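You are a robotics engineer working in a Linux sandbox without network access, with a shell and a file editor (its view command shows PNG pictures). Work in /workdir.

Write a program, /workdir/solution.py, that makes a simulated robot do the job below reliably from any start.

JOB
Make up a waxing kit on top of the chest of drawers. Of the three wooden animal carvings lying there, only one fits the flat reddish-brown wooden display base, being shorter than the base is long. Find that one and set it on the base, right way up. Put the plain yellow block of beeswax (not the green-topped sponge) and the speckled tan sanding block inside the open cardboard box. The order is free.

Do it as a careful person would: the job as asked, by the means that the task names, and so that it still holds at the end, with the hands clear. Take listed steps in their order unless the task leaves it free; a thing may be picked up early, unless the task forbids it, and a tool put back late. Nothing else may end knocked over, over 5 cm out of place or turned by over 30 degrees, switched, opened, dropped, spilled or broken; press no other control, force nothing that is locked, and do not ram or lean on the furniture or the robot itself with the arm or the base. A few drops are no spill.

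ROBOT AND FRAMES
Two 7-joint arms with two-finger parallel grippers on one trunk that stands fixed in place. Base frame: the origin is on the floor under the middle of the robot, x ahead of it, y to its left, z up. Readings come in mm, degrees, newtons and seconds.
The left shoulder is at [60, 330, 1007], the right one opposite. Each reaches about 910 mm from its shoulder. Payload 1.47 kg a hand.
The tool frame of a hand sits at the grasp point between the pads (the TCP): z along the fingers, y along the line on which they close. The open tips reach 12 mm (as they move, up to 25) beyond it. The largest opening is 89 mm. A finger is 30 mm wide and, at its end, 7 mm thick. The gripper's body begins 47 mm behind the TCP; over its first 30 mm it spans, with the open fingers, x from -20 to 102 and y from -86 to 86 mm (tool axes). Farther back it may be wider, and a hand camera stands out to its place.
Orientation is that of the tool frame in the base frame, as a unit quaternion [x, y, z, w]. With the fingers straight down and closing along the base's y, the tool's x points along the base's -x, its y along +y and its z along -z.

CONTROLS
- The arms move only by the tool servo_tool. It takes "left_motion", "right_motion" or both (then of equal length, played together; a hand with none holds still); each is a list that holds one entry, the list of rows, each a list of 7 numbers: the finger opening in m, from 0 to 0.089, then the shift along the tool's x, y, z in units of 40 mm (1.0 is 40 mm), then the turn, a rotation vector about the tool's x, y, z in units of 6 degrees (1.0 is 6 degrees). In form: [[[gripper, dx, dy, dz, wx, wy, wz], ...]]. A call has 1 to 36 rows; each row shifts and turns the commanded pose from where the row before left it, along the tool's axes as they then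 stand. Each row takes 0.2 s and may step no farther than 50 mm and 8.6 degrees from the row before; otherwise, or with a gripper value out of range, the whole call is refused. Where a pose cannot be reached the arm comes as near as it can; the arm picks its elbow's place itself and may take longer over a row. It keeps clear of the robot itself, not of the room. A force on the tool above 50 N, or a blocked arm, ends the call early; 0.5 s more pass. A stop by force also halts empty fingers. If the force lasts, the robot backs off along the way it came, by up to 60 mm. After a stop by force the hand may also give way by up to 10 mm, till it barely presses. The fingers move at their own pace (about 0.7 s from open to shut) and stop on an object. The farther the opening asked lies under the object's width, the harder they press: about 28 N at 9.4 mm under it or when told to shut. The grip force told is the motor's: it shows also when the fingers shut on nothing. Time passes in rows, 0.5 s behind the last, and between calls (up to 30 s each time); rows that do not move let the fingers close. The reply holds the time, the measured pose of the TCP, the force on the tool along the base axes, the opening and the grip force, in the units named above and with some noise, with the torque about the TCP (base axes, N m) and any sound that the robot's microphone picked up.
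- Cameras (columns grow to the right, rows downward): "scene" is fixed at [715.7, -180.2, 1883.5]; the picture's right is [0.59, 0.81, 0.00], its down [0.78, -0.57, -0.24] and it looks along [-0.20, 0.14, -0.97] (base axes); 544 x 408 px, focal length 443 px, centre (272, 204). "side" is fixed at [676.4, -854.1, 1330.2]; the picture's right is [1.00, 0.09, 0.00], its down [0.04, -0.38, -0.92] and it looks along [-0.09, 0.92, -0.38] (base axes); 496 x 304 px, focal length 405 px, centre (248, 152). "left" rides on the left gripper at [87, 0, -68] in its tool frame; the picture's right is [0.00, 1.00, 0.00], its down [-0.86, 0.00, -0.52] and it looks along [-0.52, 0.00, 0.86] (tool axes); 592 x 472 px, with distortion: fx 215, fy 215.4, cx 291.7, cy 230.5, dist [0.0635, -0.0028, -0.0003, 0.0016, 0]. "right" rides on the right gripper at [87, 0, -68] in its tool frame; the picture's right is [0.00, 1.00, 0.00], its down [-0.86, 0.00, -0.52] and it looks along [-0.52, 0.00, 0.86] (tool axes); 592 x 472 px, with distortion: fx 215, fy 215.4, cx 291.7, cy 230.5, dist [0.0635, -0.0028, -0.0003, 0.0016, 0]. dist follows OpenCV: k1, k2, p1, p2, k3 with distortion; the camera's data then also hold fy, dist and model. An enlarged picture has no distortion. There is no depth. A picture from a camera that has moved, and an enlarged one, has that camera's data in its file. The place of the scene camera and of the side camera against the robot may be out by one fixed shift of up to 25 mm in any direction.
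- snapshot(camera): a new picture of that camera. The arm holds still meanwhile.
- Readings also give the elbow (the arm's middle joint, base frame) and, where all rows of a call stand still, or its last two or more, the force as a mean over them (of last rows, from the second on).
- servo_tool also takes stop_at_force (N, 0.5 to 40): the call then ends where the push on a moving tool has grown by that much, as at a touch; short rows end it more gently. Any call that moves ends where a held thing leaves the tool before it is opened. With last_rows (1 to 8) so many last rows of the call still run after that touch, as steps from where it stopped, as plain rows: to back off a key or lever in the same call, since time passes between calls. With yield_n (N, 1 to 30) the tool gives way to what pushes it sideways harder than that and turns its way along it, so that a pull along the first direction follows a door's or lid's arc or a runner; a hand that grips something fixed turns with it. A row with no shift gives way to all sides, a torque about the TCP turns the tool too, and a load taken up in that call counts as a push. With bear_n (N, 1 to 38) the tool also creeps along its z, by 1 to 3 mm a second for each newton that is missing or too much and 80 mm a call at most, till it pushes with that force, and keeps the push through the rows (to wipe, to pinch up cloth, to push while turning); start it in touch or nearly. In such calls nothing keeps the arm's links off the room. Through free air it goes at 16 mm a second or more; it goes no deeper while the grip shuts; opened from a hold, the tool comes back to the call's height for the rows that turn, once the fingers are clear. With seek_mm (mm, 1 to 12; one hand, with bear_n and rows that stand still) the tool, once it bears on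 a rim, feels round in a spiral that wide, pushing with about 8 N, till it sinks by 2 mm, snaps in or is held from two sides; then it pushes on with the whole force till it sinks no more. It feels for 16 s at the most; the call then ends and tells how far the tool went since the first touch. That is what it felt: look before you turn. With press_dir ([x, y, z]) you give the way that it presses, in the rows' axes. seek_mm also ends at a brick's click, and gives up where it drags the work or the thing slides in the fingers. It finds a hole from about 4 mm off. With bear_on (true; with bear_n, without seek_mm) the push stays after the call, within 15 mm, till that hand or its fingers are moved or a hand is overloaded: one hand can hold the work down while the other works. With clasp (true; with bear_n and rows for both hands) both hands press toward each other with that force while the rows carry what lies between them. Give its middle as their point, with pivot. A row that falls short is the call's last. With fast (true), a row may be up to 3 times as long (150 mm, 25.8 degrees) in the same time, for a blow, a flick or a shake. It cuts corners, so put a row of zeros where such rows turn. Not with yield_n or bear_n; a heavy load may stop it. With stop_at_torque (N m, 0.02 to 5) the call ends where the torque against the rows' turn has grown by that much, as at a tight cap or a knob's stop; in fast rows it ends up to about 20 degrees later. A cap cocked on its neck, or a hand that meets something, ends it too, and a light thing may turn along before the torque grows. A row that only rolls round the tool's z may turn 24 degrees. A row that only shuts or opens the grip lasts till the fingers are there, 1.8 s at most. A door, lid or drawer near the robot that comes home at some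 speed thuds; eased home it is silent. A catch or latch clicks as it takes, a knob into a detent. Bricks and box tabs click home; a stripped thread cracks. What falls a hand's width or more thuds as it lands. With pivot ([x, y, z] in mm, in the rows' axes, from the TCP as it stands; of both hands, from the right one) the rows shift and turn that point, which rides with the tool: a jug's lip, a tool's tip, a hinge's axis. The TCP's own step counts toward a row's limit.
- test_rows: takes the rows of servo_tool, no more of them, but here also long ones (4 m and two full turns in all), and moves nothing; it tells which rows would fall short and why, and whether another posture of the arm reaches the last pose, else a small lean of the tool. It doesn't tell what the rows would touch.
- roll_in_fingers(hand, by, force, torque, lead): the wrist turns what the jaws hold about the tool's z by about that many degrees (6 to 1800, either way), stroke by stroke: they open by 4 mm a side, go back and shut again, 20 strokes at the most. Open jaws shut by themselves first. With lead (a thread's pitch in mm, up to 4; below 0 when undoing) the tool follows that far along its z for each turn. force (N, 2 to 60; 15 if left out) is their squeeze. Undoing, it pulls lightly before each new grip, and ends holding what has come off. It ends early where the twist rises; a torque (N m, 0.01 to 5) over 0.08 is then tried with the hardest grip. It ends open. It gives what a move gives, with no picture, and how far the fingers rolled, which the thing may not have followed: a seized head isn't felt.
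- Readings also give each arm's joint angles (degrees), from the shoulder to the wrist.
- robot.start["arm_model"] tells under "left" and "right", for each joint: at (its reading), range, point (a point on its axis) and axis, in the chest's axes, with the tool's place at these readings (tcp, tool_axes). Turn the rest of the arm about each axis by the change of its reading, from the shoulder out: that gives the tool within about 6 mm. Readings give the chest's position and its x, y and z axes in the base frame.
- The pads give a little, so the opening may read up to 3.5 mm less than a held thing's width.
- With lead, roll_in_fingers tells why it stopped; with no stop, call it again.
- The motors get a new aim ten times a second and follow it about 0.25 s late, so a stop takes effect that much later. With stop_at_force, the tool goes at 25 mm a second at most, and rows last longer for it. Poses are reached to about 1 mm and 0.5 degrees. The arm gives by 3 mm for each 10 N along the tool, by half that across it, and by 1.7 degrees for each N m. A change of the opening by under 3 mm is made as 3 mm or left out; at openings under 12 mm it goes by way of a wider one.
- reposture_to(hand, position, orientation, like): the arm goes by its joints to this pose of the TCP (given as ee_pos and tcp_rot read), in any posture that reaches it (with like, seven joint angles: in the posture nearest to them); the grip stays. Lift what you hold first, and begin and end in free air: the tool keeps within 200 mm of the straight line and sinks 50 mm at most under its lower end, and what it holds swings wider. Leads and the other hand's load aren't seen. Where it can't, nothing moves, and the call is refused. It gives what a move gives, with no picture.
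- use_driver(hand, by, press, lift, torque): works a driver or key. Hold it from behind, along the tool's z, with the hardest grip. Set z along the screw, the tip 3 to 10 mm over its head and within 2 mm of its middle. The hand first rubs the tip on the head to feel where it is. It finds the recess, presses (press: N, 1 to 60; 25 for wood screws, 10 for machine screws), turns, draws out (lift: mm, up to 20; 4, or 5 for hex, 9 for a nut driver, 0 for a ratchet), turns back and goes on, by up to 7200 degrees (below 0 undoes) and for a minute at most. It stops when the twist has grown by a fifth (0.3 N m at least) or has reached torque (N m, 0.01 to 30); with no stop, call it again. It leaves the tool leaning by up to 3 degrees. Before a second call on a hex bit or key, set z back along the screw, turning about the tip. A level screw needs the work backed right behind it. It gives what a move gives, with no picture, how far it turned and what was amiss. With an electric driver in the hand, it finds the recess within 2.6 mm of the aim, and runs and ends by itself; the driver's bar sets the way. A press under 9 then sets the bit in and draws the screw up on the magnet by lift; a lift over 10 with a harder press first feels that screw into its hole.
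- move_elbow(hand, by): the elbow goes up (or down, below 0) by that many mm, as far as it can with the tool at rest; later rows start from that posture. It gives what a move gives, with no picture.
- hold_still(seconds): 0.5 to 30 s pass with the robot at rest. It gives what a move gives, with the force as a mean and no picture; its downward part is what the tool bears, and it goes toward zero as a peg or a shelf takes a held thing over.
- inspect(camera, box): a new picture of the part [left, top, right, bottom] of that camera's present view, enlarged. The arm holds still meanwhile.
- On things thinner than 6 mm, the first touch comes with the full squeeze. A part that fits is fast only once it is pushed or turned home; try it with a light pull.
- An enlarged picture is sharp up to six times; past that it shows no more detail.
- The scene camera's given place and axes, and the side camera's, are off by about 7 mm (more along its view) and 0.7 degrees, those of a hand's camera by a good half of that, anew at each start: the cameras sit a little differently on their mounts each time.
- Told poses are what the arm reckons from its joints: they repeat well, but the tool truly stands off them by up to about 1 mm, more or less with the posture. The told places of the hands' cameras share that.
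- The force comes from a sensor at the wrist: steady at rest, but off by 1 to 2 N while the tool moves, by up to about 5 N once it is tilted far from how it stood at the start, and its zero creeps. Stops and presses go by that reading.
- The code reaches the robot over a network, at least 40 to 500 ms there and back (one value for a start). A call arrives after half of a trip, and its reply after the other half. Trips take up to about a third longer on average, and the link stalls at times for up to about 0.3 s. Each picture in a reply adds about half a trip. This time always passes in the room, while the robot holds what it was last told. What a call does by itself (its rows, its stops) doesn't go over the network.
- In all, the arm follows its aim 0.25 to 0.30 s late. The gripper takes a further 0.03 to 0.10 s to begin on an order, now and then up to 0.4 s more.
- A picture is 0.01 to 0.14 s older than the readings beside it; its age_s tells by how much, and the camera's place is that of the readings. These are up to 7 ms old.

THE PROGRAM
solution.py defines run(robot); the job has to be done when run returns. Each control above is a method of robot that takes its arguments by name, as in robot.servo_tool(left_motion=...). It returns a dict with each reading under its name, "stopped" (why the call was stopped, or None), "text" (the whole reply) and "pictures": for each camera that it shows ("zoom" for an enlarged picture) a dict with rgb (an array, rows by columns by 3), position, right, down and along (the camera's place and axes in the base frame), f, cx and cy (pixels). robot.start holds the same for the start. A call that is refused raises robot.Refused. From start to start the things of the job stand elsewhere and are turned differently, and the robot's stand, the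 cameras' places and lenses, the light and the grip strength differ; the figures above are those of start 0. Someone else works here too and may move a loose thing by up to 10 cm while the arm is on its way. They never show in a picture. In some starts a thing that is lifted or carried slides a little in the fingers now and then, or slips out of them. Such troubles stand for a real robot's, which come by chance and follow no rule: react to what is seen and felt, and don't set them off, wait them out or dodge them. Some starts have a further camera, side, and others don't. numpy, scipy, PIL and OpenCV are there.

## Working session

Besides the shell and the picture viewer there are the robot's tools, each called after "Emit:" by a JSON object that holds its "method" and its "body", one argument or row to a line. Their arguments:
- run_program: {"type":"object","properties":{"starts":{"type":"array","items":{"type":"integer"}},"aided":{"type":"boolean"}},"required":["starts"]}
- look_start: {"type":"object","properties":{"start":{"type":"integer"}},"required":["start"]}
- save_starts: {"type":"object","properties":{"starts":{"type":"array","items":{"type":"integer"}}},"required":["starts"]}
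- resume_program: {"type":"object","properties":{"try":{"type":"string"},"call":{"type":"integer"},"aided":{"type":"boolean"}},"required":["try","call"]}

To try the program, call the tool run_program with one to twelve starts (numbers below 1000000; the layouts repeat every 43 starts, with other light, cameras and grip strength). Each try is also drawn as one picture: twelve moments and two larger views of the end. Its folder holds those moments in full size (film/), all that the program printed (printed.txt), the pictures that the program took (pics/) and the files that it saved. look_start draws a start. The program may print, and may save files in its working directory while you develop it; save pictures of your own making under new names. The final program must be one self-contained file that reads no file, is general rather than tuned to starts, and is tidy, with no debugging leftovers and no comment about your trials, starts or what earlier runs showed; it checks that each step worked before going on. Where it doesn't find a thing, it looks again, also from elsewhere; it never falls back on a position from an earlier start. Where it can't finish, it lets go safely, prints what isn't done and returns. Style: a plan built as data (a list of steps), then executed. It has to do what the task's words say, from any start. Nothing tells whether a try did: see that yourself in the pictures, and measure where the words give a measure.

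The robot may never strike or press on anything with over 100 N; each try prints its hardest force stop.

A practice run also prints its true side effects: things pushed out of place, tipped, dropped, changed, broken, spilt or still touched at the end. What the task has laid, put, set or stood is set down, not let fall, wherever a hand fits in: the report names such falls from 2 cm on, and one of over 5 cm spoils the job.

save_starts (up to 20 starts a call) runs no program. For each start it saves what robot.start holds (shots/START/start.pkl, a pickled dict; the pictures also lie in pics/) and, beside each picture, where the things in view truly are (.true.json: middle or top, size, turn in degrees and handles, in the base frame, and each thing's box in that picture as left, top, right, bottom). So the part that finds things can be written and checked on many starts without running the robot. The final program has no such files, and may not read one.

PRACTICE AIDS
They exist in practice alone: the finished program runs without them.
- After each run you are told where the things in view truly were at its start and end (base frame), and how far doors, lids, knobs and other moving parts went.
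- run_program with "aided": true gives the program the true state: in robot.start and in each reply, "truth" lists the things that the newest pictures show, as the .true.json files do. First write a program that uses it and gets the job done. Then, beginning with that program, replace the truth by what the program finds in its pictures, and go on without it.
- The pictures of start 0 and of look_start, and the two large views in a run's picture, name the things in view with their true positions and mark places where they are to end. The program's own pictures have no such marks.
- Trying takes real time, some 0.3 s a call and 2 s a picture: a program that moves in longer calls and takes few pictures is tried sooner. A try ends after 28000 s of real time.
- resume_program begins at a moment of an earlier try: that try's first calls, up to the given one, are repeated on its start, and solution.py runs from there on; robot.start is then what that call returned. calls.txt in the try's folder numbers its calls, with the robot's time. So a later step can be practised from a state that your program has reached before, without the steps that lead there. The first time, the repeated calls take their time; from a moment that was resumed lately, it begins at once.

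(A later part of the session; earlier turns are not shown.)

Emit:
{"method": "run_program", "body": {
  "starts": [10232,10357,10481,11052,11014,11018,11311,11437,11563,11689,11815,11941]
}}

```text
start 10232: the program ran to its end; ended at 325 s after 137 calls; force stops 0; side effects: none; picture: runs/038_start10232/film.png
truly, at the start (base frame, mm): wooden turtle carving middle [610.0, 162.0, 872.0], turned 138.0 degrees; sanded display base middle [778.0, 148.0, 870.0], turned 76.0 degrees; beeswax block middle [749.0, -291.0, 872.0], turned 83.0 degrees; small mailer box top [888.0, -96.0, 863.0], turned -81.0 degrees; sanding block middle [562.0, -340.0, 875.0], turned -90.0 degrees; dolphin price label middle [572.0, -122.0, 861.0], turned -90.0 degrees; turtle price label middle [572.0, -72.0, 861.0], turned -90.0 degrees; pasteboard of price labels middle [588.0, -97.0, 861.0], turned 0.0 degrees; shark price label middle [604.0, -122.0, 861.0], turned -90.0 degrees; whale price label middle [604.0, -72.0, 861.0], turned -90.0 degrees; wooden stock whale carving middle [630.0, 293.0, 879.0], turned 0.0 degrees
truly, at the end (base frame, mm): wooden turtle carving middle [782.0, 149.0, 892.0], turned 165.0 degrees; sanded display base middle [778.0, 148.0, 870.0], turned 76.0 degrees; beeswax block middle [881.0, -39.0, 876.0], turned 53.0 degrees; small mailer box top [889.0, -98.0, 863.0], turned -81.0 degrees; sanding block middle [897.0, -134.0, 879.0], turned 60.0 degrees
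truly, parts that move: small mailer box front long flap turns from 0 (shut) to 110 (open) degrees: 104 at the start, 104 to 104.2 on the way, 104.2 at the end; small mailer box first short flap turns from 0 (shut) to 110 (open) degrees: 98 at the start, 98 to 98.5 on the way, 98.5 at the end; small mailer box second short flap turns from 0 (shut) to 110 (open) degrees: 102 at the start, 98.6 to 102 on the way, 98.6 at the end; small mailer box back long flap turns from 0 (shut) to 110 (open) degrees: 100 at the start, 100 to 102 on the way, 102 at the end
The waxing kit is made up.

start 10357: the program ran to its end; ended at 310 s after 149 calls; force stops 0; side effects: none; picture: runs/038_start10357/film.png
truly, at the start (base frame, mm): wooden turtle carving middle [601.0, 223.0, 872.0], turned 11.0 degrees; sanded display base middle [748.0, 197.0, 870.0], turned -145.0 degrees; beeswax block middle [541.0, -206.0, 872.0], turned 153.0 degrees; small mailer box top [825.0, -94.0, 863.0], turned -135.0 degrees; sanding block middle [689.0, -365.0, 875.0], turned 83.0 degrees; dolphin price label middle [572.0, -64.0, 861.0], turned -90.0 degrees; turtle price label middle [572.0, -14.0, 861.0], turned -90.0 degrees; pasteboard of price labels middle [588.0, -39.0, 861.0], turned 0.0 degrees; shark price label middle [604.0, -64.0, 861.0], turned -90.0 degrees; whale price label middle [604.0, -14.0, 861.0], turned -90.0 degrees; small mailer box second short flap middle [743.0, -176.0, 968.0], turned to 102.0 degrees (shut 0.0, open 110.0)
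truly, at the end (base frame, mm): wooden turtle carving middle [748.0, 200.0, 892.0], turned -55.0 degrees; sanded display base middle [748.0, 197.0, 870.0], turned -145.0 degrees; beeswax block middle [869.0, -58.0, 876.0], turned 178.0 degrees; small mailer box top [824.0, -96.0, 863.0], turned -135.0 degrees; sanding block middle [797.0, -126.0, 879.0], turned 6.0 degrees
truly, parts that move: small mailer box second short flap turns from 0 (shut) to 110 (open) degrees: 102 at the start, 102 to 102.1 on the way, 102.1 at the end; small mailer box front long flap turns from 0 (shut) to 110 (open) degrees: 104 at the start, 100.9 to 104 on the way, 101.1 at the end; small mailer box first short flap turns from 0 (shut) to 110 (open) degrees: 98 at the start, 98 to 100.8 on the way, 100.8 at the end; small mailer box back long flap turns from 0 (shut) to 110 (open) degrees: 100 at the start, 100 to 102.7 on the way, 102.7 at the end; top chest drawer slides from 0 (shut) to 393 (open) mm: 0 at the start, 0 to 0 on the way, 0 at the end
Trying to set the carving that fits on the display base: the short carving is not to be seen where it was.
The waxing kit is made up.

start 10481: the program ran to its end; ended at 270 s after 161 calls; force stops 0; side effects: none; picture: runs/038_start10481/film.png
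truly, at the start (base frame, mm): wooden turtle carving middle [358.0, 513.0, 872.0], turned 92.0 degrees; sanded display base middle [463.0, 725.0, 870.0], turned 54.0 degrees; beeswax block middle [531.0, 443.0, 872.0], turned -39.0 degrees; small mailer box top [771.0, 520.0, 863.0], turned -39.0 degrees; sanding block middle [721.0, 208.0, 875.0], turned 114.0 degrees; turtle price label middle [408.0, 415.0, 861.0], turned -45.0 degrees; whale price label middle [431.0, 438.0, 861.0], turned -45.0 degrees; pasteboard of price labels middle [437.0, 409.0, 861.0], turned 45.0 degrees; dolphin price label middle [443.0, 380.0, 861.0], turned -45.0 degrees; shark price label middle [466.0, 402.0, 861.0], turned -45.0 degrees
truly, at the end (base frame, mm): wooden turtle carving middle [472.0, 721.0, 892.0], turned 137.0 degrees; sanded display base middle [463.0, 725.0, 870.0], turned 54.0 degrees; beeswax block middle [819.0, 486.0, 876.0], turned 8.0 degrees; small mailer box top [769.0, 520.0, 863.0], turned -39.0 degrees; sanding block middle [741.0, 545.0, 879.0], turned -179.0 degrees; dolphin price label middle [443.0, 380.0, 861.0], turned -45.0 degrees; turtle price label middle [408.0, 415.0, 861.0], turned -45.0 degrees; pasteboard of price labels middle [437.0, 409.0, 861.0], turned 45.0 degrees; shark price label middle [466.0, 402.0, 861.0], turned -45.0 degrees; whale price label middle [431.0, 438.0, 861.0], turned -45.0 degrees
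truly, parts that move: small mailer box first short flap turns from 0 (shut) to 110 (open) degrees: 98 at the start, 98 to 101 on the way, 100.9 at the end; small mailer box front long flap turns from 0 (shut) to 110 (open) degrees: 104 at the start, 104 to 104.1 on the way, 104.1 at the end; small mailer box second short flap turns from 0 (shut) to 110 (open) degrees: 102 at the start, 102 to 102.5 on the way, 102.5 at the end; small mailer box back long flap turns from 0 (shut) to 110 (open) degrees: 100 at the start, 100 to 100 on the way, 100 at the end; top chest drawer slides from 0 (shut) to 393 (open) mm: 0 at the start, 0 to 0 on the way, 0 at the end; second chest drawer slides from 0 (shut) to 393 (open) mm: 0 at the start, 0 to 0 on the way, 0 at the end
Trying to set the carving that fits on the display base: the short carving is not where it was.
Trying to put the beeswax in the box: the beeswax slipped out of the fingers.
The waxing kit is made up.

start 11052: the program ran to its end; ended at 274 s after 149 calls; force stops 0; side effects: sander was dropped, not set down; sanding block was let fall 15 cm into its place; picture: runs/038_start11052/film.png
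truly, at the start (base frame, mm): wooden turtle carving middle [575.0, 112.0, 872.0], turned 178.0 degrees; sanded display base middle [761.0, 145.0, 870.0], turned 33.0 degrees; beeswax block middle [541.0, -374.0, 872.0], turned 106.0 degrees; small mailer box top [832.0, -142.0, 863.0], turned -27.0 degrees; sanding block middle [762.0, -335.0, 875.0], turned 106.0 degrees; turtle price label middle [572.0, -48.0, 861.0], turned -90.0 degrees; dolphin price label middle [572.0, -98.0, 861.0], turned -90.0 degrees; whale price label middle [604.0, -48.0, 861.0], turned -90.0 degrees; pasteboard of price labels middle [588.0, -73.0, 861.0], turned 0.0 degrees; shark price label middle [604.0, -98.0, 861.0], turned -90.0 degrees
truly, at the end (base frame, mm): wooden turtle carving middle [764.0, 144.0, 892.0], turned 123.0 degrees; sanded display base middle [761.0, 145.0, 870.0], turned 34.0 degrees; beeswax block middle [830.0, -139.0, 906.0], turned -168.0 degrees; sanding block middle [824.0, -149.0, 879.0], turned -22.0 degrees
truly, parts that move: small mailer box first short flap turns from 0 (shut) to 110 (open) degrees: 98 at the start, 98 to 101.5 on the way, 101 at the end; small mailer box back long flap turns from 0 (shut) to 110 (open) degrees: 100 at the start, 100 to 100 on the way, 100 at the end; small mailer box front long flap turns from 0 (shut) to 110 (open) degrees: 104 at the start, 104 to 104.1 on the way, 104.1 at the end; small mailer box second short flap turns from 0 (shut) to 110 (open) degrees: 102 at the start, 102 to 102 on the way, 102 at the end; top chest drawer slides from 0 (shut) to 393 (open) mm: 0 at the start, 0 to 0 on the way, 0 at the end; second chest drawer slides from 0 (shut) to 393 (open) mm: 0 at the start, 0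 to 0 on the way, 0 at the end
Trying to put the sanding block in the box: the sanding block slipped out of the fingers.
The sanding block slipped from the hand and lies where it fell.
The waxing kit is made up.

start 11014: the program ran to its end; ended at 422 s after 211 calls; force stops 0; side effects: none; picture: runs/038_start11014/film.png
truly, at the start (base frame, mm): wooden turtle carving middle [596.0, 137.0, 872.0], turned -127.0 degrees; sanded display base middle [812.0, 108.0, 870.0], turned 53.0 degrees; beeswax block middle [832.0, -294.0, 872.0], turned -81.0 degrees; small mailer box top [827.0, -81.0, 863.0], turned -157.0 degrees; sanding block middle [719.0, -286.0, 875.0], turned 32.0 degrees; dolphin price label middle [622.0, -125.0, 861.0], turned -90.0 degrees; turtle price label middle [622.0, -75.0, 861.0], turned -90.0 degrees; small mailer box second short flap middle [720.0, -127.0, 968.0], turned to 102.0 degrees (shut 0.0, open 110.0); pasteboard of price labels middle [638.0, -100.0, 861.0], turned 0.0 degrees; shark price label middle [654.0, -125.0, 861.0], turned -90.0 degrees; whale price label middle [654.0, -75.0, 861.0], turned -90.0 degrees
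truly, at the end (base frame, mm): wooden turtle carving middle [807.0, 111.0, 892.0], turned -34.0 degrees; sanded display base middle [812.0, 108.0, 870.0], turned 53.0 degrees; beeswax block middle [881.0, -64.0, 876.0], turned 155.0 degrees; small mailer box top [826.0, -80.0, 863.0], turned -157.0 degrees; sanding block middle [790.0, -99.0, 879.0], turned -17.0 degrees
truly, parts that move: small mailer box second short flap turns from 0 (shut) to 110 (open) degrees: 102 at the start, 102 to 102.1 on the way, 102.1 at the end; small mailer box front long flap turns from 0 (shut) to 110 (open) degrees: 104 at the start, 100.7 to 104 on the way, 100.7 at the end; small mailer box back long flap turns from 0 (shut) to 110 (open) degrees: 100 at the start, 100 to 100.9 on the way, 100.9 at the end; small mailer box first short flap turns from 0 (shut) to 110 (open) degrees: 98 at the start, 98 to 100.9 on the way, 100.9 at the end; top chest drawer slides from 0 (shut) to 393 (open) mm: 0 at the start, 0 to 0 on the way, 0 at the end; second chest drawer slides from 0 (shut) to 393 (open) mm: 0 at the start, 0 to 0 on the way, 0 at the end
Trying to put the sanding block in the box: the sanding block slipped out of the fingers.
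Trying to put the beeswax in the box: the fingers closed to 0 mm on the beeswax.
The waxing kit is made up.

start 11018: the program ran to its end; ended at 371 s after 180 calls; force stops 0; side effects: none; picture: runs/038_start11018/film.png
truly, at the start (base frame, mm): wooden turtle carving middle [784.0, 2.0, 872.0], turned 93.0 degrees; sanded display base middle [780.0, 179.0, 870.0], turned 0.0 degrees; beeswax block middle [695.0, -174.0, 872.0], turned 172.0 degrees; small mailer box top [942.0, 124.0, 863.0], turned 103.0 degrees; sanding block middle [876.0, -303.0, 875.0], turned 171.0 degrees; dolphin price label middle [622.0, -86.0, 861.0], turned -90.0 degrees; turtle price label middle [622.0, -36.0, 861.0], turned -90.0 degrees
truly, at the end (base frame, mm): wooden turtle carving middle [781.0, 175.0, 892.0], turned 89.0 degrees; sanded display base middle [780.0, 179.0, 870.0], turned 0.0 degrees; beeswax block middle [932.0, 180.0, 876.0], turned -125.0 degrees; small mailer box top [939.0, 123.0, 863.0], turned 103.0 degrees; sanding block middle [950.0, 82.0, 879.0], turned -117.0 degrees
truly, parts that move: small mailer box back long flap turns from 0 (shut) to 110 (open) degrees: 100 at the start, 100 to 100.2 on the way, 100.2 at the end; small mailer box second short flap turns from 0 (shut) to 110 (open) degrees: 102 at the start, 100.6 to 102 on the way, 100.8 at the end; small mailer box first short flap turns from 0 (shut) to 110 (open) degrees: 98 at the start, 98 to 98.1 on the way, 98.1 at the end; small mailer box front long flap turns from 0 (shut) to 110 (open) degrees: 104 at the start, 104 to 104.5 on the way, 104.5 at the end; top chest drawer slides from 0 (shut) to 393 (open) mm: 0 at the start, 0 to 0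 on the way, 0 at the end
The waxing kit is made up.

start 11311: the program ran to its end; ended at 300 s after 148 calls; force stops 0; side effects: none; picture: runs/038_start11311/film.png
truly, at the start (base frame, mm): wooden turtle carving middle [565.0, 30.0, 872.0], turned -105.0 degrees; sanded display base middle [730.0, 115.0, 870.0], turned 0.0 degrees; beeswax block middle [559.0, -241.0, 872.0], turned 126.0 degrees; small mailer box top [850.0, -325.0, 863.0], turned 24.0 degrees; sanding block middle [666.0, -211.0, 875.0], turned 87.0 degrees
truly, at the end (base frame, mm): wooden turtle carving middle [731.0, 117.0, 892.0], turned -90.0 degrees; sanded display base middle [730.0, 115.0, 870.0], turned 0.0 degrees; beeswax block middle [906.0, -310.0, 876.0], turned 156.0 degrees; small mailer box top [850.0, -326.0, 863.0], turned 23.0 degrees; sanding block middle [815.0, -344.0, 879.0], turned -16.0 degrees
truly, parts that move: small mailer box back long flap turns from 0 (shut) to 110 (open) degrees: 100 at the start, 100 to 101.4 on the way, 101.3 at the end; small mailer box first short flap turns from 0 (shut) to 110 (open) degrees: 98 at the start, 98 to 98.1 on the way, 98.1 at the end; small mailer box front long flap turns from 0 (shut) to 110 (open) degrees: 104 at the start, 104 to 104.1 on the way, 104.1 at the end; top chest drawer slides from 0 (shut) to 393 (open) mm: 0 at the start, 0 to 0 on the way, 0 at the end; small mailer box second short flap turns from 0 (shut) to 110 (open) degrees: 102 at the start, 102 to 102.1 on the way, 102.1 at the end
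Trying to put the sanding block in the box: the sanding block is not where it was.
The waxing kit is made up.

start 11437: the program ran to its end; ended at 283 s after 135 calls; force stops 0; side effects: none; picture: runs/038_start11437/film.png
truly, at the start (base frame, mm): wooden turtle carving middle [588.0, 173.0, 872.0], turned 60.0 degrees; sanded display base middle [765.0, 186.0, 870.0], turned 146.0 degrees; beeswax block middle [556.0, -267.0, 872.0], turned -168.0 degrees; small mailer box top [792.0, -42.0, 863.0], turned 22.0 degrees; sanding block middle [756.0, -302.0, 875.0], turned 4.0 degrees; dolphin price label middle [572.0, -50.0, 861.0], turned -90.0 degrees; small mailer box first short flap middle [686.0, -85.0, 969.0], turned to 98.0 degrees (shut 0.0, open 110.0); turtle price label middle [572.0, 0.0, 861.0], turned -90.0 degrees; pasteboard of price labels middle [588.0, -25.0, 861.0], turned 0.0 degrees; shark price label middle [604.0, -50.0, 861.0], turned -90.0 degrees; whale price label middle [604.0, 0.0, 861.0], turned -90.0 degrees; small mailer box back long flap middle [765.0, 23.0, 973.0], turned to 100.0 degrees (shut 0.0, open 110.0)
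truly, at the end (base frame, mm): wooden turtle carving middle [763.0, 185.0, 892.0], turned 55.0 degrees; sanded display base middle [765.0, 186.0, 870.0], turned 146.0 degrees; beeswax block middle [848.0, -23.0, 876.0], turned 155.0 degrees; small mailer box top [792.0, -41.0, 863.0], turned 23.0 degrees; sanding block middle [754.0, -58.0, 879.0], turned -18.0 degrees
truly, parts that move: small mailer box first short flap turns from 0 (shut) to 110 (open) degrees: 98 at the start, 98 to 98.1 on the way, 98.1 at the end; small mailer box back long flap turns from 0 (shut) to 110 (open) degrees: 100 at the start, 98.5 to 102.5 on the way, 100.2 at the end; small mailer box front long flap turns from 0 (shut) to 110 (open) degrees: 104 at the start, 104 to 105.3 on the way, 105.3 at the end; small mailer box second short flap turns from 0 (shut) to 110 (open) degrees: 102 at the start, 102 to 105.4 on the way, 105.4 at the end; top chest drawer slides from 0 (shut) to 393 (open) mm: 0 at the start, 0 to 0 on the way, 0 at the end
The waxing kit is made up.

start 11563: the program ran to its end; ended at 328 s after 168 calls; force stops 0; side effects: none; picture: runs/038_start11563/film.png
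truly, at the start (base frame, mm): wooden turtle carving middle [575.0, 204.0, 872.0], turned 127.0 degrees; sanded display base middle [827.0, 171.0, 870.0], turned -80.0 degrees; beeswax block middle [733.0, -316.0, 872.0], turned -174.0 degrees; small mailer box top [836.0, -88.0, 863.0], turned 107.0 degrees; sanding block middle [586.0, -194.0, 875.0], turned 164.0 degrees; turtle price label middle [619.0, 5.0, 861.0], turned -90.0 degrees; dolphin price label middle [619.0, -45.0, 861.0], turned -90.0 degrees
truly, at the end (base frame, mm): wooden turtle carving middle [832.0, 172.0, 892.0], turned -171.0 degrees; sanded display base middle [827.0, 171.0, 870.0], turned -80.0 degrees; beeswax block middle [821.0, -32.0, 876.0], turned -120.0 degrees; small mailer box top [835.0, -90.0, 863.0], turned 107.0 degrees; sanding block middle [848.0, -128.0, 879.0], turned 68.0 degrees
truly, parts that move: small mailer box second short flap turns from 0 (shut) to 110 (open) degrees: 102 at the start, 102 to 102.1 on the way, 102.1 at the end; small mailer box back long flap turns from 0 (shut) to 110 (open) degrees: 100 at the start, 100 to 100.1 on the way, 100.1 at the end; small mailer box front long flap turns from 0 (shut) to 110 (open) degrees: 104 at the start, 104 to 104.1 on the way, 104.1 at the end; small mailer box first short flap turns from 0 (shut) to 110 (open) degrees: 98 at the start, 98 to 101.5 on the way, 100.5 at the end; top chest drawer slides from 0 (shut) to 393 (open) mm: 0 at the start, 0 to 0 on the way, 0 at the end; second chest drawer slides from 0 (shut) to 393 (open) mm: 0 at the start, 0 to 0 on the way, 0 at the end
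Trying to put the sanding block in the box: the beeswax is not where it was.
The waxing kit is made up.

start 11689: the program ran to its end; ended at 274 s after 142 calls; force stops 0; side effects: none; picture: runs/038_start11689/film.png
truly, at the start (base frame, mm): wooden turtle carving middle [592.0, 95.0, 872.0], turned 21.0 degrees; sanded display base middle [796.0, 77.0, 870.0], turned 166.0 degrees; beeswax block middle [520.0, -184.0, 872.0], turned 83.0 degrees; small mailer box top [726.0, -145.0, 863.0], turned 87.0 degrees; sanding block middle [582.0, -324.0, 875.0], turned 88.0 degrees; small mailer box back long flap middle [656.0, -141.0, 973.0], turned to 100.0 degrees (shut 0.0, open 110.0); small mailer box second short flap middle [733.0, -29.0, 968.0], turned to 102.0 degrees (shut 0.0, open 110.0); turtle price label middle [572.0, -126.0, 861.0], turned -90.0 degrees; whale price label middle [604.0, -126.0, 861.0], turned -90.0 degrees; wooden stock whale carving middle [630.0, 239.0, 879.0], turned 0.0 degrees
truly, at the end (base frame, mm): wooden turtle carving middle [796.0, 82.0, 892.0], turned -81.0 degrees; sanded display base middle [796.0, 77.0, 870.0], turned 166.0 degrees; beeswax block middle [732.0, -90.0, 876.0], turned 39.0 degrees; small mailer box top [727.0, -145.0, 863.0], turned 87.0 degrees; sanding block middle [727.0, -185.0, 879.0], turned -132.0 degrees; small mailer box back long flap middle [657.0, -142.0, 973.0], turned to 100.2 degrees (shut 0.0, open 110.0)
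truly, parts that move: small mailer box back long flap turns from 0 (shut) to 110 (open) degrees: 100 at the start, 100 to 100.2 on the way, 100.2 at the end; small mailer box second short flap turns from 0 (shut) to 110 (open) degrees: 102 at the start, 102 to 102 on the way, 102 at the end; small mailer box front long flap turns from 0 (shut) to 110 (open) degrees: 104 at the start, 104 to 104.9 on the way, 104.9 at the end; small mailer box first short flap turns from 0 (shut) to 110 (open) degrees: 98 at the start, 98 to 98 on the way, 98 at the end; top chest drawer slides from 0 (shut) to 393 (open) mm: 0 at the start, 0 to 0 on the way, 0 at the end
Trying to put the sanding block in the box: the sanding block slipped out of the fingers.
Trying to put the sanding block in the box: the fingers closed to 0 mm on the sanding block.
The waxing kit is made up.

start 11815: the program ran to its end; ended at 303 s after 151 calls; force stops 0; side effects: none; picture: runs/038_start11815/film.png
truly, at the start (base frame, mm): wooden turtle carving middle [542.0, 66.0, 872.0], turned -78.0 degrees; sanded display base middle [804.0, 163.0, 870.0], turned -11.0 degrees; beeswax block middle [533.0, -253.0, 872.0], turned 41.0 degrees; small mailer box top [852.0, -162.0, 863.0], turned -126.0 degrees; sanding block middle [656.0, -247.0, 875.0], turned 24.0 degrees; turtle price label middle [544.0, -45.0, 861.0], turned -90.0 degrees; whale price label middle [576.0, -45.0, 861.0], turned -90.0 degrees; pasteboard of price labels middle [560.0, -70.0, 861.0], turned 0.0 degrees; dolphin price label middle [544.0, -95.0, 861.0], turned -90.0 degrees; shark price label middle [576.0, -95.0, 861.0], turned -90.0 degrees
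truly, at the end (base frame, mm): wooden turtle carving middle [805.0, 164.0, 892.0], turned -77.0 degrees; sanded display base middle [804.0, 163.0, 870.0], turned -11.0 degrees; beeswax block middle [892.0, -119.0, 876.0], turned 7.0 degrees; small mailer box top [853.0, -162.0, 863.0], turned -126.0 degrees; sanding block middle [832.0, -195.0, 879.0], turned 13.0 degrees
truly, parts that move: small mailer box front long flap turns from 0 (shut) to 110 (open) degrees: 104 at the start, 101 to 104 on the way, 101.2 at the end; small mailer box second short flap turns from 0 (shut) to 110 (open) degrees: 102 at the start, 102 to 102.1 on the way, 102.1 at the end; small mailer box first short flap turns from 0 (shut) to 110 (open) degrees: 98 at the start, 97.9 to 99.8 on the way, 99.8 at the end; small mailer box back long flap turns from 0 (shut) to 110 (open) degrees: 100 at the start, 100 to 101.2 on the way, 101.2 at the end; top chest drawer slides from 0 (shut) to 393 (open) mm: 0 at the start, 0 to 0 on the way, 0 at the end
The waxing kit is made up.

start 11941: the program ran to its end; ended at 316 s after 155 calls; force stops 0; side effects: none; picture: runs/038_start11941/film.png
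truly, at the start (base frame, mm): wooden turtle carving middle [625.0, 80.0, 872.0], turned -97.0 degrees; sanded display base middle [758.0, 112.0, 870.0], turned -154.0 degrees; beeswax block middle [653.0, -252.0, 872.0], turned 1.0 degrees; small mailer box top [849.0, -139.0, 863.0], turned 172.0 degrees; sanding block middle [641.0, -366.0, 875.0], turned -31.0 degrees; dolphin price label middle [572.0, -148.0, 861.0], turned -90.0 degrees; turtle price label middle [572.0, -98.0, 861.0], turned -90.0 degrees; pasteboard of price labels middle [588.0, -123.0, 861.0], turned 0.0 degrees; shark price label middle [604.0, -148.0, 861.0], turned -90.0 degrees; whale price label middle [604.0, -98.0, 861.0], turned -90.0 degrees
truly, at the end (base frame, mm): wooden turtle carving middle [757.0, 113.0, 892.0], turned -65.0 degrees; sanded display base middle [758.0, 112.0, 870.0], turned -154.0 degrees; beeswax block middle [905.0, -145.0, 876.0], turned 38.0 degrees; small mailer box top [847.0, -140.0, 863.0], turned 171.0 degrees; sanding block middle [806.0, -133.0, 879.0], turned 30.0 degrees
truly, parts that move: small mailer box second short flap turns from 0 (shut) to 110 (open) degrees: 102 at the start, 100.8 to 102 on the way, 100.8 at the end; small mailer box front long flap turns from 0 (shut) to 110 (open) degrees: 104 at the start, 104 to 104.8 on the way, 104.8 at the end; small mailer box back long flap turns from 0 (shut) to 110 (open) degrees: 100 at the start, 100 to 100.1 on the way, 100.1 at the end; small mailer box first short flap turns from 0 (shut) to 110 (open) degrees: 98 at the start, 98 to 98 on the way, 98 at the end
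The waxing kit is made up.
```

View /workdir/runs/038_start11052/film.png

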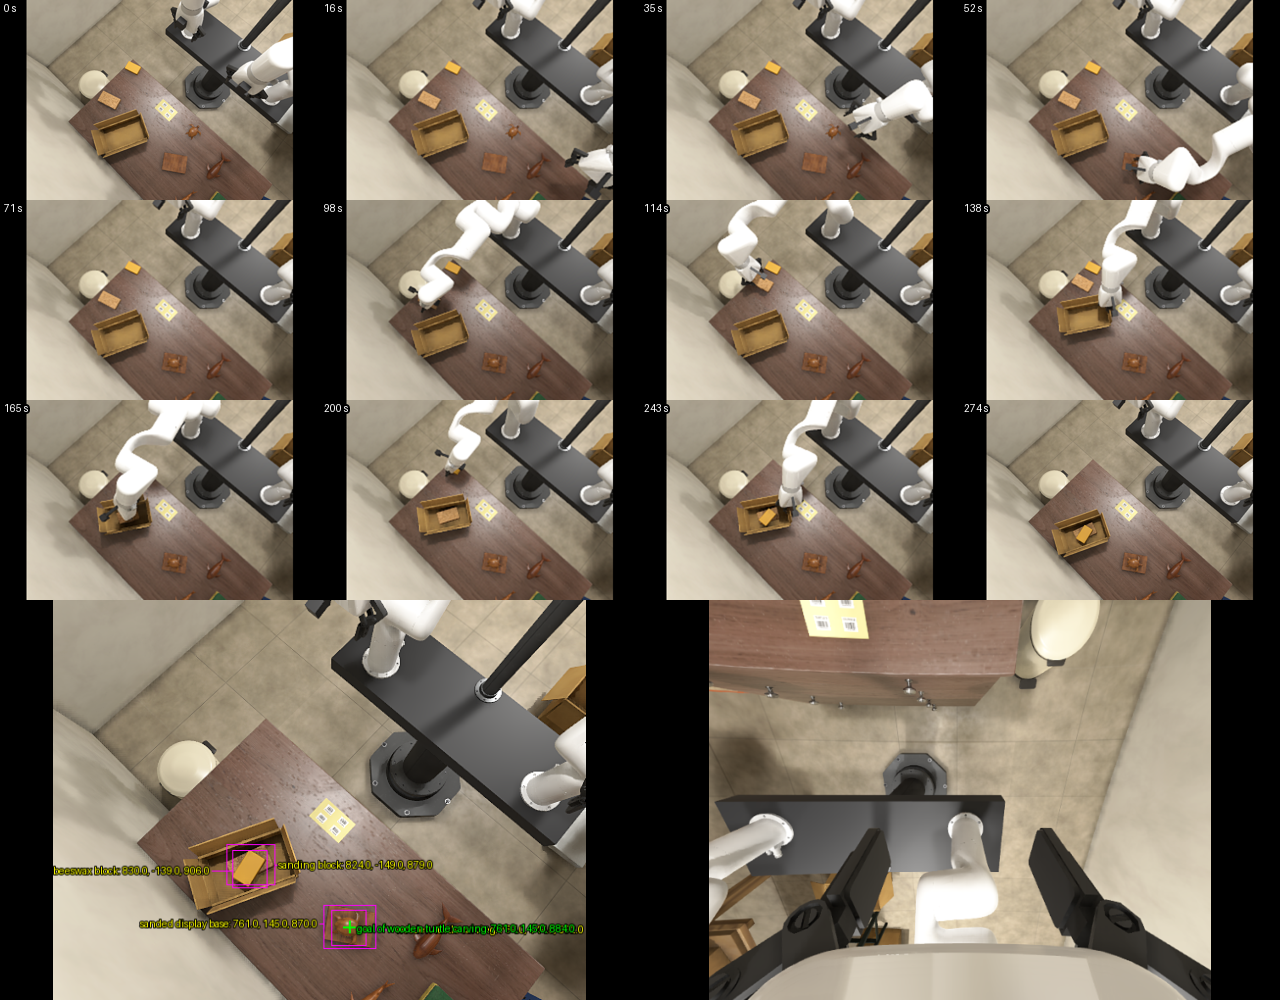

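```bash
cd /workdir; cat dev/t_reseat.py; echo ----; cat dev/src/b_world.py; echo ----; sed -n 60,125p runs/038_start11052/calls.txt | cut -c1-170
```

```text
from rp import *
import time
d=rec('014_start16'); e,W,v=state(d,22)
for n,x,y,a in [('sand',-25,0,25),('sand',-25,4,25),('sand',-25,-4,25),('sand',-25,0,15),('sand',-25,0,33),('sand',-40,0,40),('sand',-20,10,10),('wax',46,0,47),('wax',46,8,40),('wax',50,-8,30),('wax',50,0,15)]:
  for end,sense in M.SIDES:
    w=W.without('wax','sand'); b=w['box'].at
    if n=='wax': w.note(M.Thing('sand',b@M.way_in(M.PACKING['sand'].way,end,sense)[-1],M.SIZES['sand']))
    if w.packing_slack if False else False: pass
    w.note(M.Thing(n,b@M.way_in([(x,y,0,a)],end,sense)[0],M.SIZES[n]))
    tool=b@M.way_in(M.PACKING[n].way,end,sense)[-1]@M.packing_grasp('right',w[n]).tool
    if M.slack('right',tool)<10: continue
    t0=time.time()
    try:
        g,p=w.reseating(n) or (_ for _ in ()).throw(M.Trouble()); L=np.linalg.inv(b); p=b@p[-1]
        print(n,x,y,a,(end,sense),g.hand,round(g.opening),'hand yaw',round(M.wrap(M.yaw_of(L@w[n].at@g.tool),180)),g.tool[:2,3].round(),'to',(L@p)[:2,3].round(),'%.1fs'%(time.time()-t0))
    except M.Trouble as t: print(n,x,y,a,(end,sense),'none %.1fs'%(time.time()-t0))
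----


# ---------------------------------------------------------------- what lies where

class World:
    """The top and the things on it, as last seen."""

    def __init__(self, top=None, things=()):
        self.top, self.things = top, dict(things)
        self.top_points = np.zeros((0, 2))
        self.fallen = set()                    # what has slipped from a hand and not been set down since

    def __getitem__(self, name):
        if name not in self.things:
            raise Trouble(f'the {WORDS[name]} was not found')
        return self.things[name]

    def present(self, *names):
        return [self.things[name] for name in names if name in self.things]

    def others(self, *names):
        return [thing for name, thing in self.things.items() if name not in names]

    def overhang(self, thing, at):
        """How far a thing at these poses sticks out over each of the top's four edges."""
        points = apply(np.linalg.inv(self.top.at), thing.foot(at))[..., :2]
        return (np.concatenate([points, -points], -1) - np.tile(self.top.size[:2], 2) / 2).max(-2)

    def carries(self, name, other, inset=0.0):
        pair = self.present(name, other)
        return len(pair) == 2 and pair[0].holds(pair[1], inset)

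    def in_box(self, name):
        return name in BLOCKS and self.carries('box', name)

    def sure_of(self, name):
        """Whether a thing has been seen since a hand last let go of it."""
        return name in self.things and np.isfinite(self[name].doubt)

    def packed(self, name):
        return self.in_box(name) and self.sure_of(name)

    def mounted(self):
        return self.carries('base', 'carving', inset=26) and self.sure_of('carving') and 'carving' not in self.fallen

    def missing(self):
        return [name for name in WORDS if name not in self.things]

    def loose_blocks(self):
        return [block.name for block in self.present(*BLOCKS) if not self.in_box(block.name)]

    def note(self, thing):
        """Keep a thing's new pose, resting on what is under it; what it carries goes along."""
        riders = {'box': BLOCKS, 'base': ('carving',)}.get(thing.name, ())
        for rider in self.present(*riders):
            if self.carries(thing.name, rider.name):
                self.things[rider.name] = replace(rider, at=thing.at @ np.linalg.inv(self[thing.name].at) @ rider.at)
        self.things[thing.name] = thing
        on_base = thing.name == 'carving' and self.carries('base', 'carving')
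        height = SIZES['base'][2] if on_base else CARD if self.in_box(thing.name) else 0
        self.things[thing.name] = replace(thing, at=pose(*thing.xy, TOP + height, yaw_of(thing.at)))

    def taken(self, thing):
        """Whether another thing is known to stand at this thing's place. Anything may lie on the labels."""
        others = self.others(thing.name, 'labels')
        if thing.name == 'labels':
            return any(np.linalg.norm(thing.xy - other.xy) < 25 for other in others)
        return thing.name != 'box' and any(other.holds(thing) or thing.holds(other) for other in others
                                           if {thing.name, other.name} != {'base', 'carving'})

    # -- learning from pictures

    def extend_top(self, view):
        self.top_points = np.r_[self.top_points, view.top_points()]
        if len(self.top_points):
            self.top = rectangle('top', self.top_points, 0)

    def vantage(self, along, depth):
        """A place over the top, in quarters of its length and depth from its middle, and the way across it."""
        if self.top is None:
            raise Trouble('the chest of drawers was not found')
        across = self.top.at[:2, 1] * np.sign(self.top.at[:2, 1] @ self.top.xy)
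        offset = along * self.top.size[0] * across[::-1] * (-1, 1) + depth * self.top.size[1] * across
        return self.top.xy + offset / 4, bearing(across)

    def take_in(self, views, sought=(), held=None):
        """Bring the things up to date with some views. Returns the names of those that were seen."""
        seen = set()
        rounds = [(('box',), self.fits_on_top), (BLOCKS, self.fits_in_box),
                  (('labels', 'base', *BLOCKS), self.fits_on_top), (('carving',), self.fits_of_carving)]
        for names, fits_of in rounds:
            fits = [(replace(thing, doubt=view.doubt(thing)), score) for view in views
                    for name in names if name != held and name not in seen
                    for thing, score in fits_of(view, name, name in sought)]
            for thing, _ in sorted(fits, key=lambda fit: fit[0].doubt / 60 - fit[1]):
                if thing.name not in seen and (fits_of == self.fits_in_box or not self.taken(thing)):
                    seen.add(thing.name)
                    self.update(thing, thing.name in sought)
        return seen

    def update(self, thing, sought):
        """Go by a new fit, unless an earlier and better one agrees with it."""
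        for known in self.present(thing.name):
            if thing.name != 'carving' and abs(wrap(yaw_of(thing.at) - yaw_of(known.at))) > 90:
                thing = replace(thing, at=thing.at @ pose(yaw=180), leans=np.roll(thing.leans, 2))
            if not sought and thing.doubt > known.doubt and not moved(known, thing):
                return
        self.note(thing)

    def fits_on_top(self, view, name, sought):
        """Fits of a thing of known shape, where it was and, if need be, anywhere else in view."""
        free = view.free_of([] if name == 'box' else self.present('box'))
        fits, known = [], self.things.get(name)
        if known:
            if not sought and (view.doubt(known) > 7 or view.shows(known, free) < 0.7):
                return []
            fits = [fit for fit in [view.refine(known, free)] if fit[1] > (0.5 if sought else 0.7)]
            if not sought and (fits or name not in BLOCKS):
                return fits
        along, across = (spaced(side / 2 + 15, 5) for side in self.top.size[:2])
        places = apply(self.top.at, np.transpose(grid(along, across, [0])))[:, :2]
        places = places[np.linalg.norm(places - view.camera[:2, 3], axis=1) < view.camera[2, 3] - TOP]
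        length, width, height = SIZES[name]
        stances = [(SIZES[name], 0.7)]
        if name in BLOCKS:                     # a block may also stand on its side or on its end
            stances += [((length, height, width), 0.85), ((width, height, length), 0.85)]
        for size, least in stances:
            found = [view.refine(guess, free) for guess in view.search(Thing(name, pose(), size), places, free)]
            fits += [fit for fit in found if fit[1] > least]
            if fits or not sought:
                break
        return fits

    def fits_in_box(self, view, name, sought):
        """The fit of a block on the box's floor or on the other block, if the camera looks in."""
        if 'box' not in self.things or view.doubt(self['box']) > 3.5:
            return []
        box, block = self['box'], Thing(name, pose(), SIZES[name])
        along, across, turn = grid(spaced(81, 3), spaced(36, 3), np.arange(0, 180, 5))
        poses = pose(along, across, CARD, turn)
        poses = poses[(np.abs(block.foot(poses)[..., :2]) < np.array(box.size[:2]) / 2 + 3).all((1, 2))]
        for height in (0, 27) if sought else (0,):
            at, score = view.trace(block.rims(0)[1], box.at @ pose(z=height) @ poses, AGAINST_CARD[name])
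            if score > (0.6 if sought else 0.75):
                return [(replace(block, at=at), score)]
        return []

    def fits_of_carving(self, view, name, sought):
        """Carvings that are clearly shorter than the base; failing that, the known one's outline."""
        known = self.things.get(name)
        if known and not sought:
            return []
        fits, around = [], self.present('box', 'base', *BLOCKS)
        for blob in view.blobs(self.top, around):
            carving = view.as_carving(blob)
            if carving and max(carving.size[:2]) < SIZES['base'][0] - 15 and self.top.holds(carving):
                closer = view.doubt(carving) < (known.doubt * known.holds(carving) if self.sure_of(name) else 7)
                alike = known and np.allclose((*carving.size, carving.waist), (*known.size, known.waist), atol=16)
                if alike or closer and view.free_of(around)[grown(blob, 2)].all():
                    fits.append((carving, 1.0))
        if fits or not known:
            return fits

        def traced(at, reach, step, turns):
            x, y, yaw = grid(spaced(reach, step), spaced(reach, step), turns)
            return view.trace(known.shape, at @ pose(x, y, 0, yaw), AGAINST_WOOD, glints=4)

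        for guess, least in ((known.at, 0.54), (traced(known.at, 108, 6, spaced(180, 12))[0], 0.62)):
            at, score = traced(guess, 18, 1.5, np.r_[spaced(18, 2), 180 + spaced(18, 2)])
            if score > least:
                fits.append((replace(known, at=at), score))
        return fits

    def map_all(self, views):
        """Find the things of the job, and take whatever else stands on the top as obstacles."""
        self.things = {name: thing for name, thing in self.things.items() if thing.name != 'obstacle'}
        self.take_in(views, self.missing())
        found = []
        for view in views:
            for blob in view.blobs(self.top, self.others('labels')):
                thing = view.as_obstacle(blob)
                if thing and self.top.holds(thing, inset=10):
                    whole = view.seen[grown(blob, 2)].all()
                    found.append(replace(thing, doubt=view.doubt(thing) * (1 if whole else 3)))
        for count, thing in enumerate(sorted(found, key=lambda thing: thing.doubt)):
            if not any(other.holds(thing, inset=-8) or thing.holds(other) for other in self.others()):
                self.things[count] = thing


def moved(before, after):
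    """Whether two sightings of a thing differ by more than they may be off."""
    distance, angle = apart(before.at, after.at)
    return max(distance, angle) > 6 + min(before.doubt + after.doubt, 12)
----
60 112.8 s servo_tool
61 114.4 s servo_tool
62 116.0 s servo_tool
63 117.0 s servo_tool
64 119.9 s reposture_to
65 121.0 s hold_still
66 121.1 s snapshot
67 127.2 s servo_tool
68 128.2 s hold_still
69 128.3 s snapshot
70 132.9 s servo_tool
71 134.2 s servo_tool
72 138.3 s servo_tool
73 139.4 s servo_tool
74 141.2 s servo_tool
75 142.2 s servo_tool
76 143.4 s servo_tool
77 145.2 s reposture_to
78 146.2 s hold_still
79 146.4 s snapshot
80 152.8 s servo_tool
81 154.0 s hold_still
82 154.1 s snapshot
83 157.5 s servo_tool
84 159.1 s servo_tool
85 160.9 s servo_tool
86 165.1 s servo_tool
87 166.5 s servo_tool
88 168.2 s servo_tool
89 169.2 s servo_tool
90 170.8 s reposture_to
91 171.9 s hold_still
92 172.0 s snapshot
93 176.1 s reposture_to
94 177.1 s hold_still
95 177.2 s snapshot
96 180.0 s reposture_to
97 181.1 s hold_still
98 181.1 s snapshot
99 184.1 s reposture_to
100 185.2 s hold_still
101 185.3 s snapshot
102 189.2 s reposture_to
103 190.2 s hold_still
104 190.3 s snapshot
105 195.8 s servo_tool
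106 196.8 s hold_still
107 196.9 s snapshot
108 200.5 s servo_tool
109 202.2 s servo_tool
110 203.9 s servo_tool
111 207.9 s servo_tool
112 209.0 s hold_still
113 209.1 s snapshot
114 211.0 s servo_tool
115 215.6 s servo_tool
116 216.9 s servo_tool
117 219.3 s servo_tool
118 220.7 s servo_tool
119 223.4 s servo_tool
120 224.9 s servo_tool
121 226.2 s servo_tool
122 227.9 s reposture_to
123 228.9 s hold_still
124 229.0 s snapshot
125 231.2 s reposture_to
```

```bash
cd /workdir/dev; grep -l -i "reseat" -r . | head; grep -n -i -A32 "def reseating" src_v1/*.py src_v3a/*.py final_v1.py | head -90; cat rp.py; cat src/z_resume.py src/z_drop.py src/z_log.py src/z_stage.py build.sh; grep -l "lies where it fell" ../runs/*/printed.txt
```

```text
./t_reseat.py
from data import *
import functools
M=module('a_geom','b_see','b_world','c_plan','d_exec')
@functools.lru_cache(4)
def rec(r):
    d=pickle.load(open(glob.glob(f'/workdir/runs/{r}*/data.pkl')[0] if '_' not in r else f'/workdir/runs/{r}/data.pkl','rb'))
    d['mounts']={h:M.camera_mount(d['start']['pictures'][h],d['start'][h+'_grip_width']) for h in('left','right')}; return d
def state(d,i):
    e=d['data'][i]; hid=M.hand_parts(e['at'],e['width']); W=None
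    if 'before' in e: W=M.Planner(M.Thing(**e['top']),{k:M.Thing(**v) for k,v in e['before'].items()})
    if e['load']: hid+=[M.replace(W[e['load'][0]],at=e['at']@np.linalg.inv(e['load'][1])).hull()]
    return e,W,M.View(e['pic'],e['at']@d['mounts'][e['hand']],hid)
def pic(e,v,W,txt=''):
    im=M.undistorted(e['pic'])[0].astype(np.uint8); im[~v.seen]=im[~v.seen]//2+np.uint8([0,0,60])
    for t in (W.others() if W else ()):
        P=M.apply(t.at,t.shape) if t.name=='carving' else t.edge_points()[0]
        for u in v.pixels(P[(P-v.camera[:3,3])@v.camera[:3,2]>5]): cv2.circle(im,(int(u[0]+.5),int(u[1]+.5)),0,(0,255,0),-1)
    return label(im,txt)
if __name__=='__main__':
    ims=[]
    for a in sys.argv[1:]:
        r,i=a.split(':'); e,W,v=state(rec(r),int(i))
        for n in e.get('sought',()):
            if n in M.LOOKS and n in W.things:
                free=v.free_of([] if n=='box' else W.present('box')); f,s=v.refine(W[n],free)
                face=v.smooth[v.cover([M.apply(f.at,f.rims(-4)[1])])&free]
                print(a,n,'shows %.2f score %.2f colour %.1f'%(v.shows(W[n],free),s,v.colour_fits(f,free)),np.median(face,0).round(2),M.apart(f.at,W[n].at))
        if W: print(a,e['sought'],W.take_in([v],e['sought'],e['load'] and e['load'][0]))
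        ims.append(pic(e,v,W,a))
    save('g.png',tile(ims,min(3,len(ims))))

_run2 = run
World.mounted = lambda self: True
World.missing = lambda self: [n for n in WORDS if n not in self.things and n != 'carving']
_init = Job.__init__
def init(self, robot):
    _init(self, robot); self.home = pose(827, -81, TOP, 23)
Job.__init__ = init
def run(robot):
    robot.start['pictures'] = {h: robot.snapshot(camera=h)['pictures'][h] for h in ('left', 'right')}
    _run2(robot)

_approach = Job.approach; DROPPED = set()
def approach(self, arm, name, tool):
    _approach(self, arm, name, tool)
    if arm.load and arm.load.name not in DROPPED and arm.load.name != "carving":
        DROPPED.add(arm.load.name); arm.grip(arm.width + 12); arm.grip(0); arm.check_load()
Job.approach = approach

import pickle, time, traceback
LOG = open('debug.txt', 'w'); DATA = []; CLOCK = [0]
def DEBUG(*a): print('%5.0f' % CLOCK[0], *a, file=LOG, flush=True)
_view, _take_in, _run, _note = Arm.view, World.take_in, run, Arm.note
def note(self, reply):
    CLOCK[0] = reply['time_s']; return _note(self, reply)
Arm.note = note
def view(self, load_parts=()):
    self.check_load(self.note(self.robot.hold_still(seconds=0.5)))
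    r = self.robot.snapshot(camera=self.hand); p = r['pictures'][self.hand]
    DATA.append(dict(hand=self.hand, at=self.at.copy(), width=self.width, load=self.load and (self.load.name, self.load.grasp.tool), name=None, pic=p, truth=r.get('truth')))
    return View(p, self.at @ self.mount, [*hand_parts(self.at, self.width), *load_parts])
Arm.view = view
NAMES = {'wooden turtle carving': 'carving', 'sanded display base': 'base', 'beeswax block': 'wax', 'sanding block': 'sand', 'small mailer box': 'box'}
def take_in(self, views, sought=(), held=None):
    DATA[-1].update(before={k: dict(v.__dict__) for k, v in self.things.items()}, top=dict(self.top.__dict__), sought=tuple(sought), name=sought and sought[0])
    t0 = time.process_time(); seen = _take_in(self, views, sought, held); errs = []
    for t in DATA[-1]['truth'] or ():
        n = NAMES.get(t['name'])
        if n in seen and (n in sought or len(views) > 1):
            d = np.linalg.norm(self[n].xy - t.get('centre', t.get('top'))[:2]); a = wrap(yaw_of(self[n].at) - t['yaw'] - 90 * (n == 'base'), 180)
            errs.append('%s %.1f %.1f%s' % (n, d, a, ' BIG' if d > 7 or abs(a) > 5 else ''))
    DEBUG('  view', len(DATA) - 1, errs, '%.1fs' % (time.process_time() - t0), {n: (*self[n].xy.round().astype(int).tolist(), round(yaw_of(self[n].at))) for n in sought if n in self.things})
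    return seen
World.take_in = take_in
def run(robot):
    try: _run(robot)
    except Exception: print(traceback.format_exc()[-700:])
    pickle.dump(dict(start=dict(robot.start), data=DATA), open('data.pkl', 'wb'))

def prop_up(job):
    world = job.world
    job.find('wax'); job.find('sand')
    wax = world['wax']; around = world.without('sand', 'wax')
    for grasp, level in world.grasps_to_shift('sand'):
        for side, end in product((1, -1), (0, 180)):
            spot = wax.at @ pose(12, side * 38, 25, end)
            if around.has_room(level, spot, 8) and all(gap(spot, world['sand'].size, o.at, o.size) > 15 for o in around.others('labels')) and world.overhang(world['sand'], spot).max() < -15:
                arm = job.take('sand', grasp); arm.back_off()
                arm.load = Load('sand', level, spot @ level.tool)
                job.set_down(arm, spot @ level.tool)
                print('staged'); return
    print('could not stage')
_plan = make_plan
def make_plan(job):
    plan = _plan(job)
    return plan[:2] + [Step('stage', partial(prop_up, job))] + plan[3:]
ROUNDS = 1
cd /workdir/dev/src; cat a_geom.py b_see.py b_world.py c_plan.py d_exec.py z_log.py > /workdir/solution.py; python -m py_compile /workdir/solution.py && wc -l /workdir/solution.py
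../runs/022_start217/printed.txt
../runs/031_start4056/printed.txt
../runs/032_start6241/printed.txt
../runs/038_start11052/printed.txt
```

```bash
cd /workdir; grep -c "slipped out" runs/0[23]*/printed.txt | grep -v ":0" | tr '\n' ' '; echo; ls runs | wc -l; ls runs/038_start11052 runs/038_start11052/pics
```

```text
runs/020_start30/printed.txt:2 runs/020_start32/printed.txt:2 runs/020_start34/printed.txt:1 runs/020_start36/printed.txt:3 runs/021_start40/printed.txt:5 runs/022_start1064/printed.txt:5 runs/022_start1293/printed.txt:2 runs/022_start217/printed.txt:1 runs/022_start349/printed.txt:2 runs/022_start731/printed.txt:1 runs/022_start846/printed.txt:1 runs/023_start1187/printed.txt:4 runs/023_start217/printed.txt:5 runs/024_start2625/printed.txt:2 runs/024_start2869/printed.txt:2 runs/030_start4028/printed.txt:2 runs/030_start4041/printed.txt:1 runs/030_start46/printed.txt:2 runs/031_start4056/printed.txt:1 runs/032_start5850/printed.txt:1 runs/032_start5981/printed.txt:1 runs/032_start6241/printed.txt:3 runs/032_start6501/printed.txt:2 runs/032_start6631/printed.txt:2 runs/033_start6241/printed.txt:1 runs/034_start6241/printed.txt:2 runs/035_start12/printed.txt:2 runs/036_start7716/printed.txt:4 runs/036_start7976/printed.txt:1 runs/036_start8366/printed.txt:1 runs/036_start8626/printed.txt:1 runs/037_start11009/printed.txt:1 runs/037_start9189/printed.txt:1 runs/037_start9321/printed.txt:2 runs/037_start9581/printed.txt:3 runs/038_start10481/printed.txt:1 runs/038_start11014/printed.txt:1 runs/038_start11052/printed.txt:1 runs/038_start11689/printed.txt:1 
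146
runs/038_start11052:
calls.txt
film
film.png
pics
printed.txt
solution.py

runs/038_start11052/pics:
000_left.json
000_left.png
000_right.json
000_right.png
000_scene.json
000_scene.png
000_side.json
000_side.png
005_scene.json
005_scene.png
008_left.json
008_left.png
012_left.json
012_left.png
017_right.json
017_right.png
022_left.json
022_left.png
026_left.json
026_left.png
030_left.json
030_left.png
038_left.json
038_left.png
050_left.json
050_left.png
055_right.json
055_right.png
059_right.json
059_right.png
062_right.json
062_right.png
066_right.json
066_right.png
083_right.json
083_right.png
087_right.json
087_right.png
099_right.json
099_right.png
103_right.json
103_right.png
114_right.json
114_right.png
118_right.json
118_right.png
121_right.json
121_right.png
124_right.json
124_right.png
128_right.json
128_right.png
131_right.json
131_right.png
138_right.json
138_right.png
151_right.json
151_right.png
154_right.json
154_right.png
157_right.json
157_right.png
169_right.json
169_right.png
173_left.json
173_left.png
178_right.json
178_right.png
```

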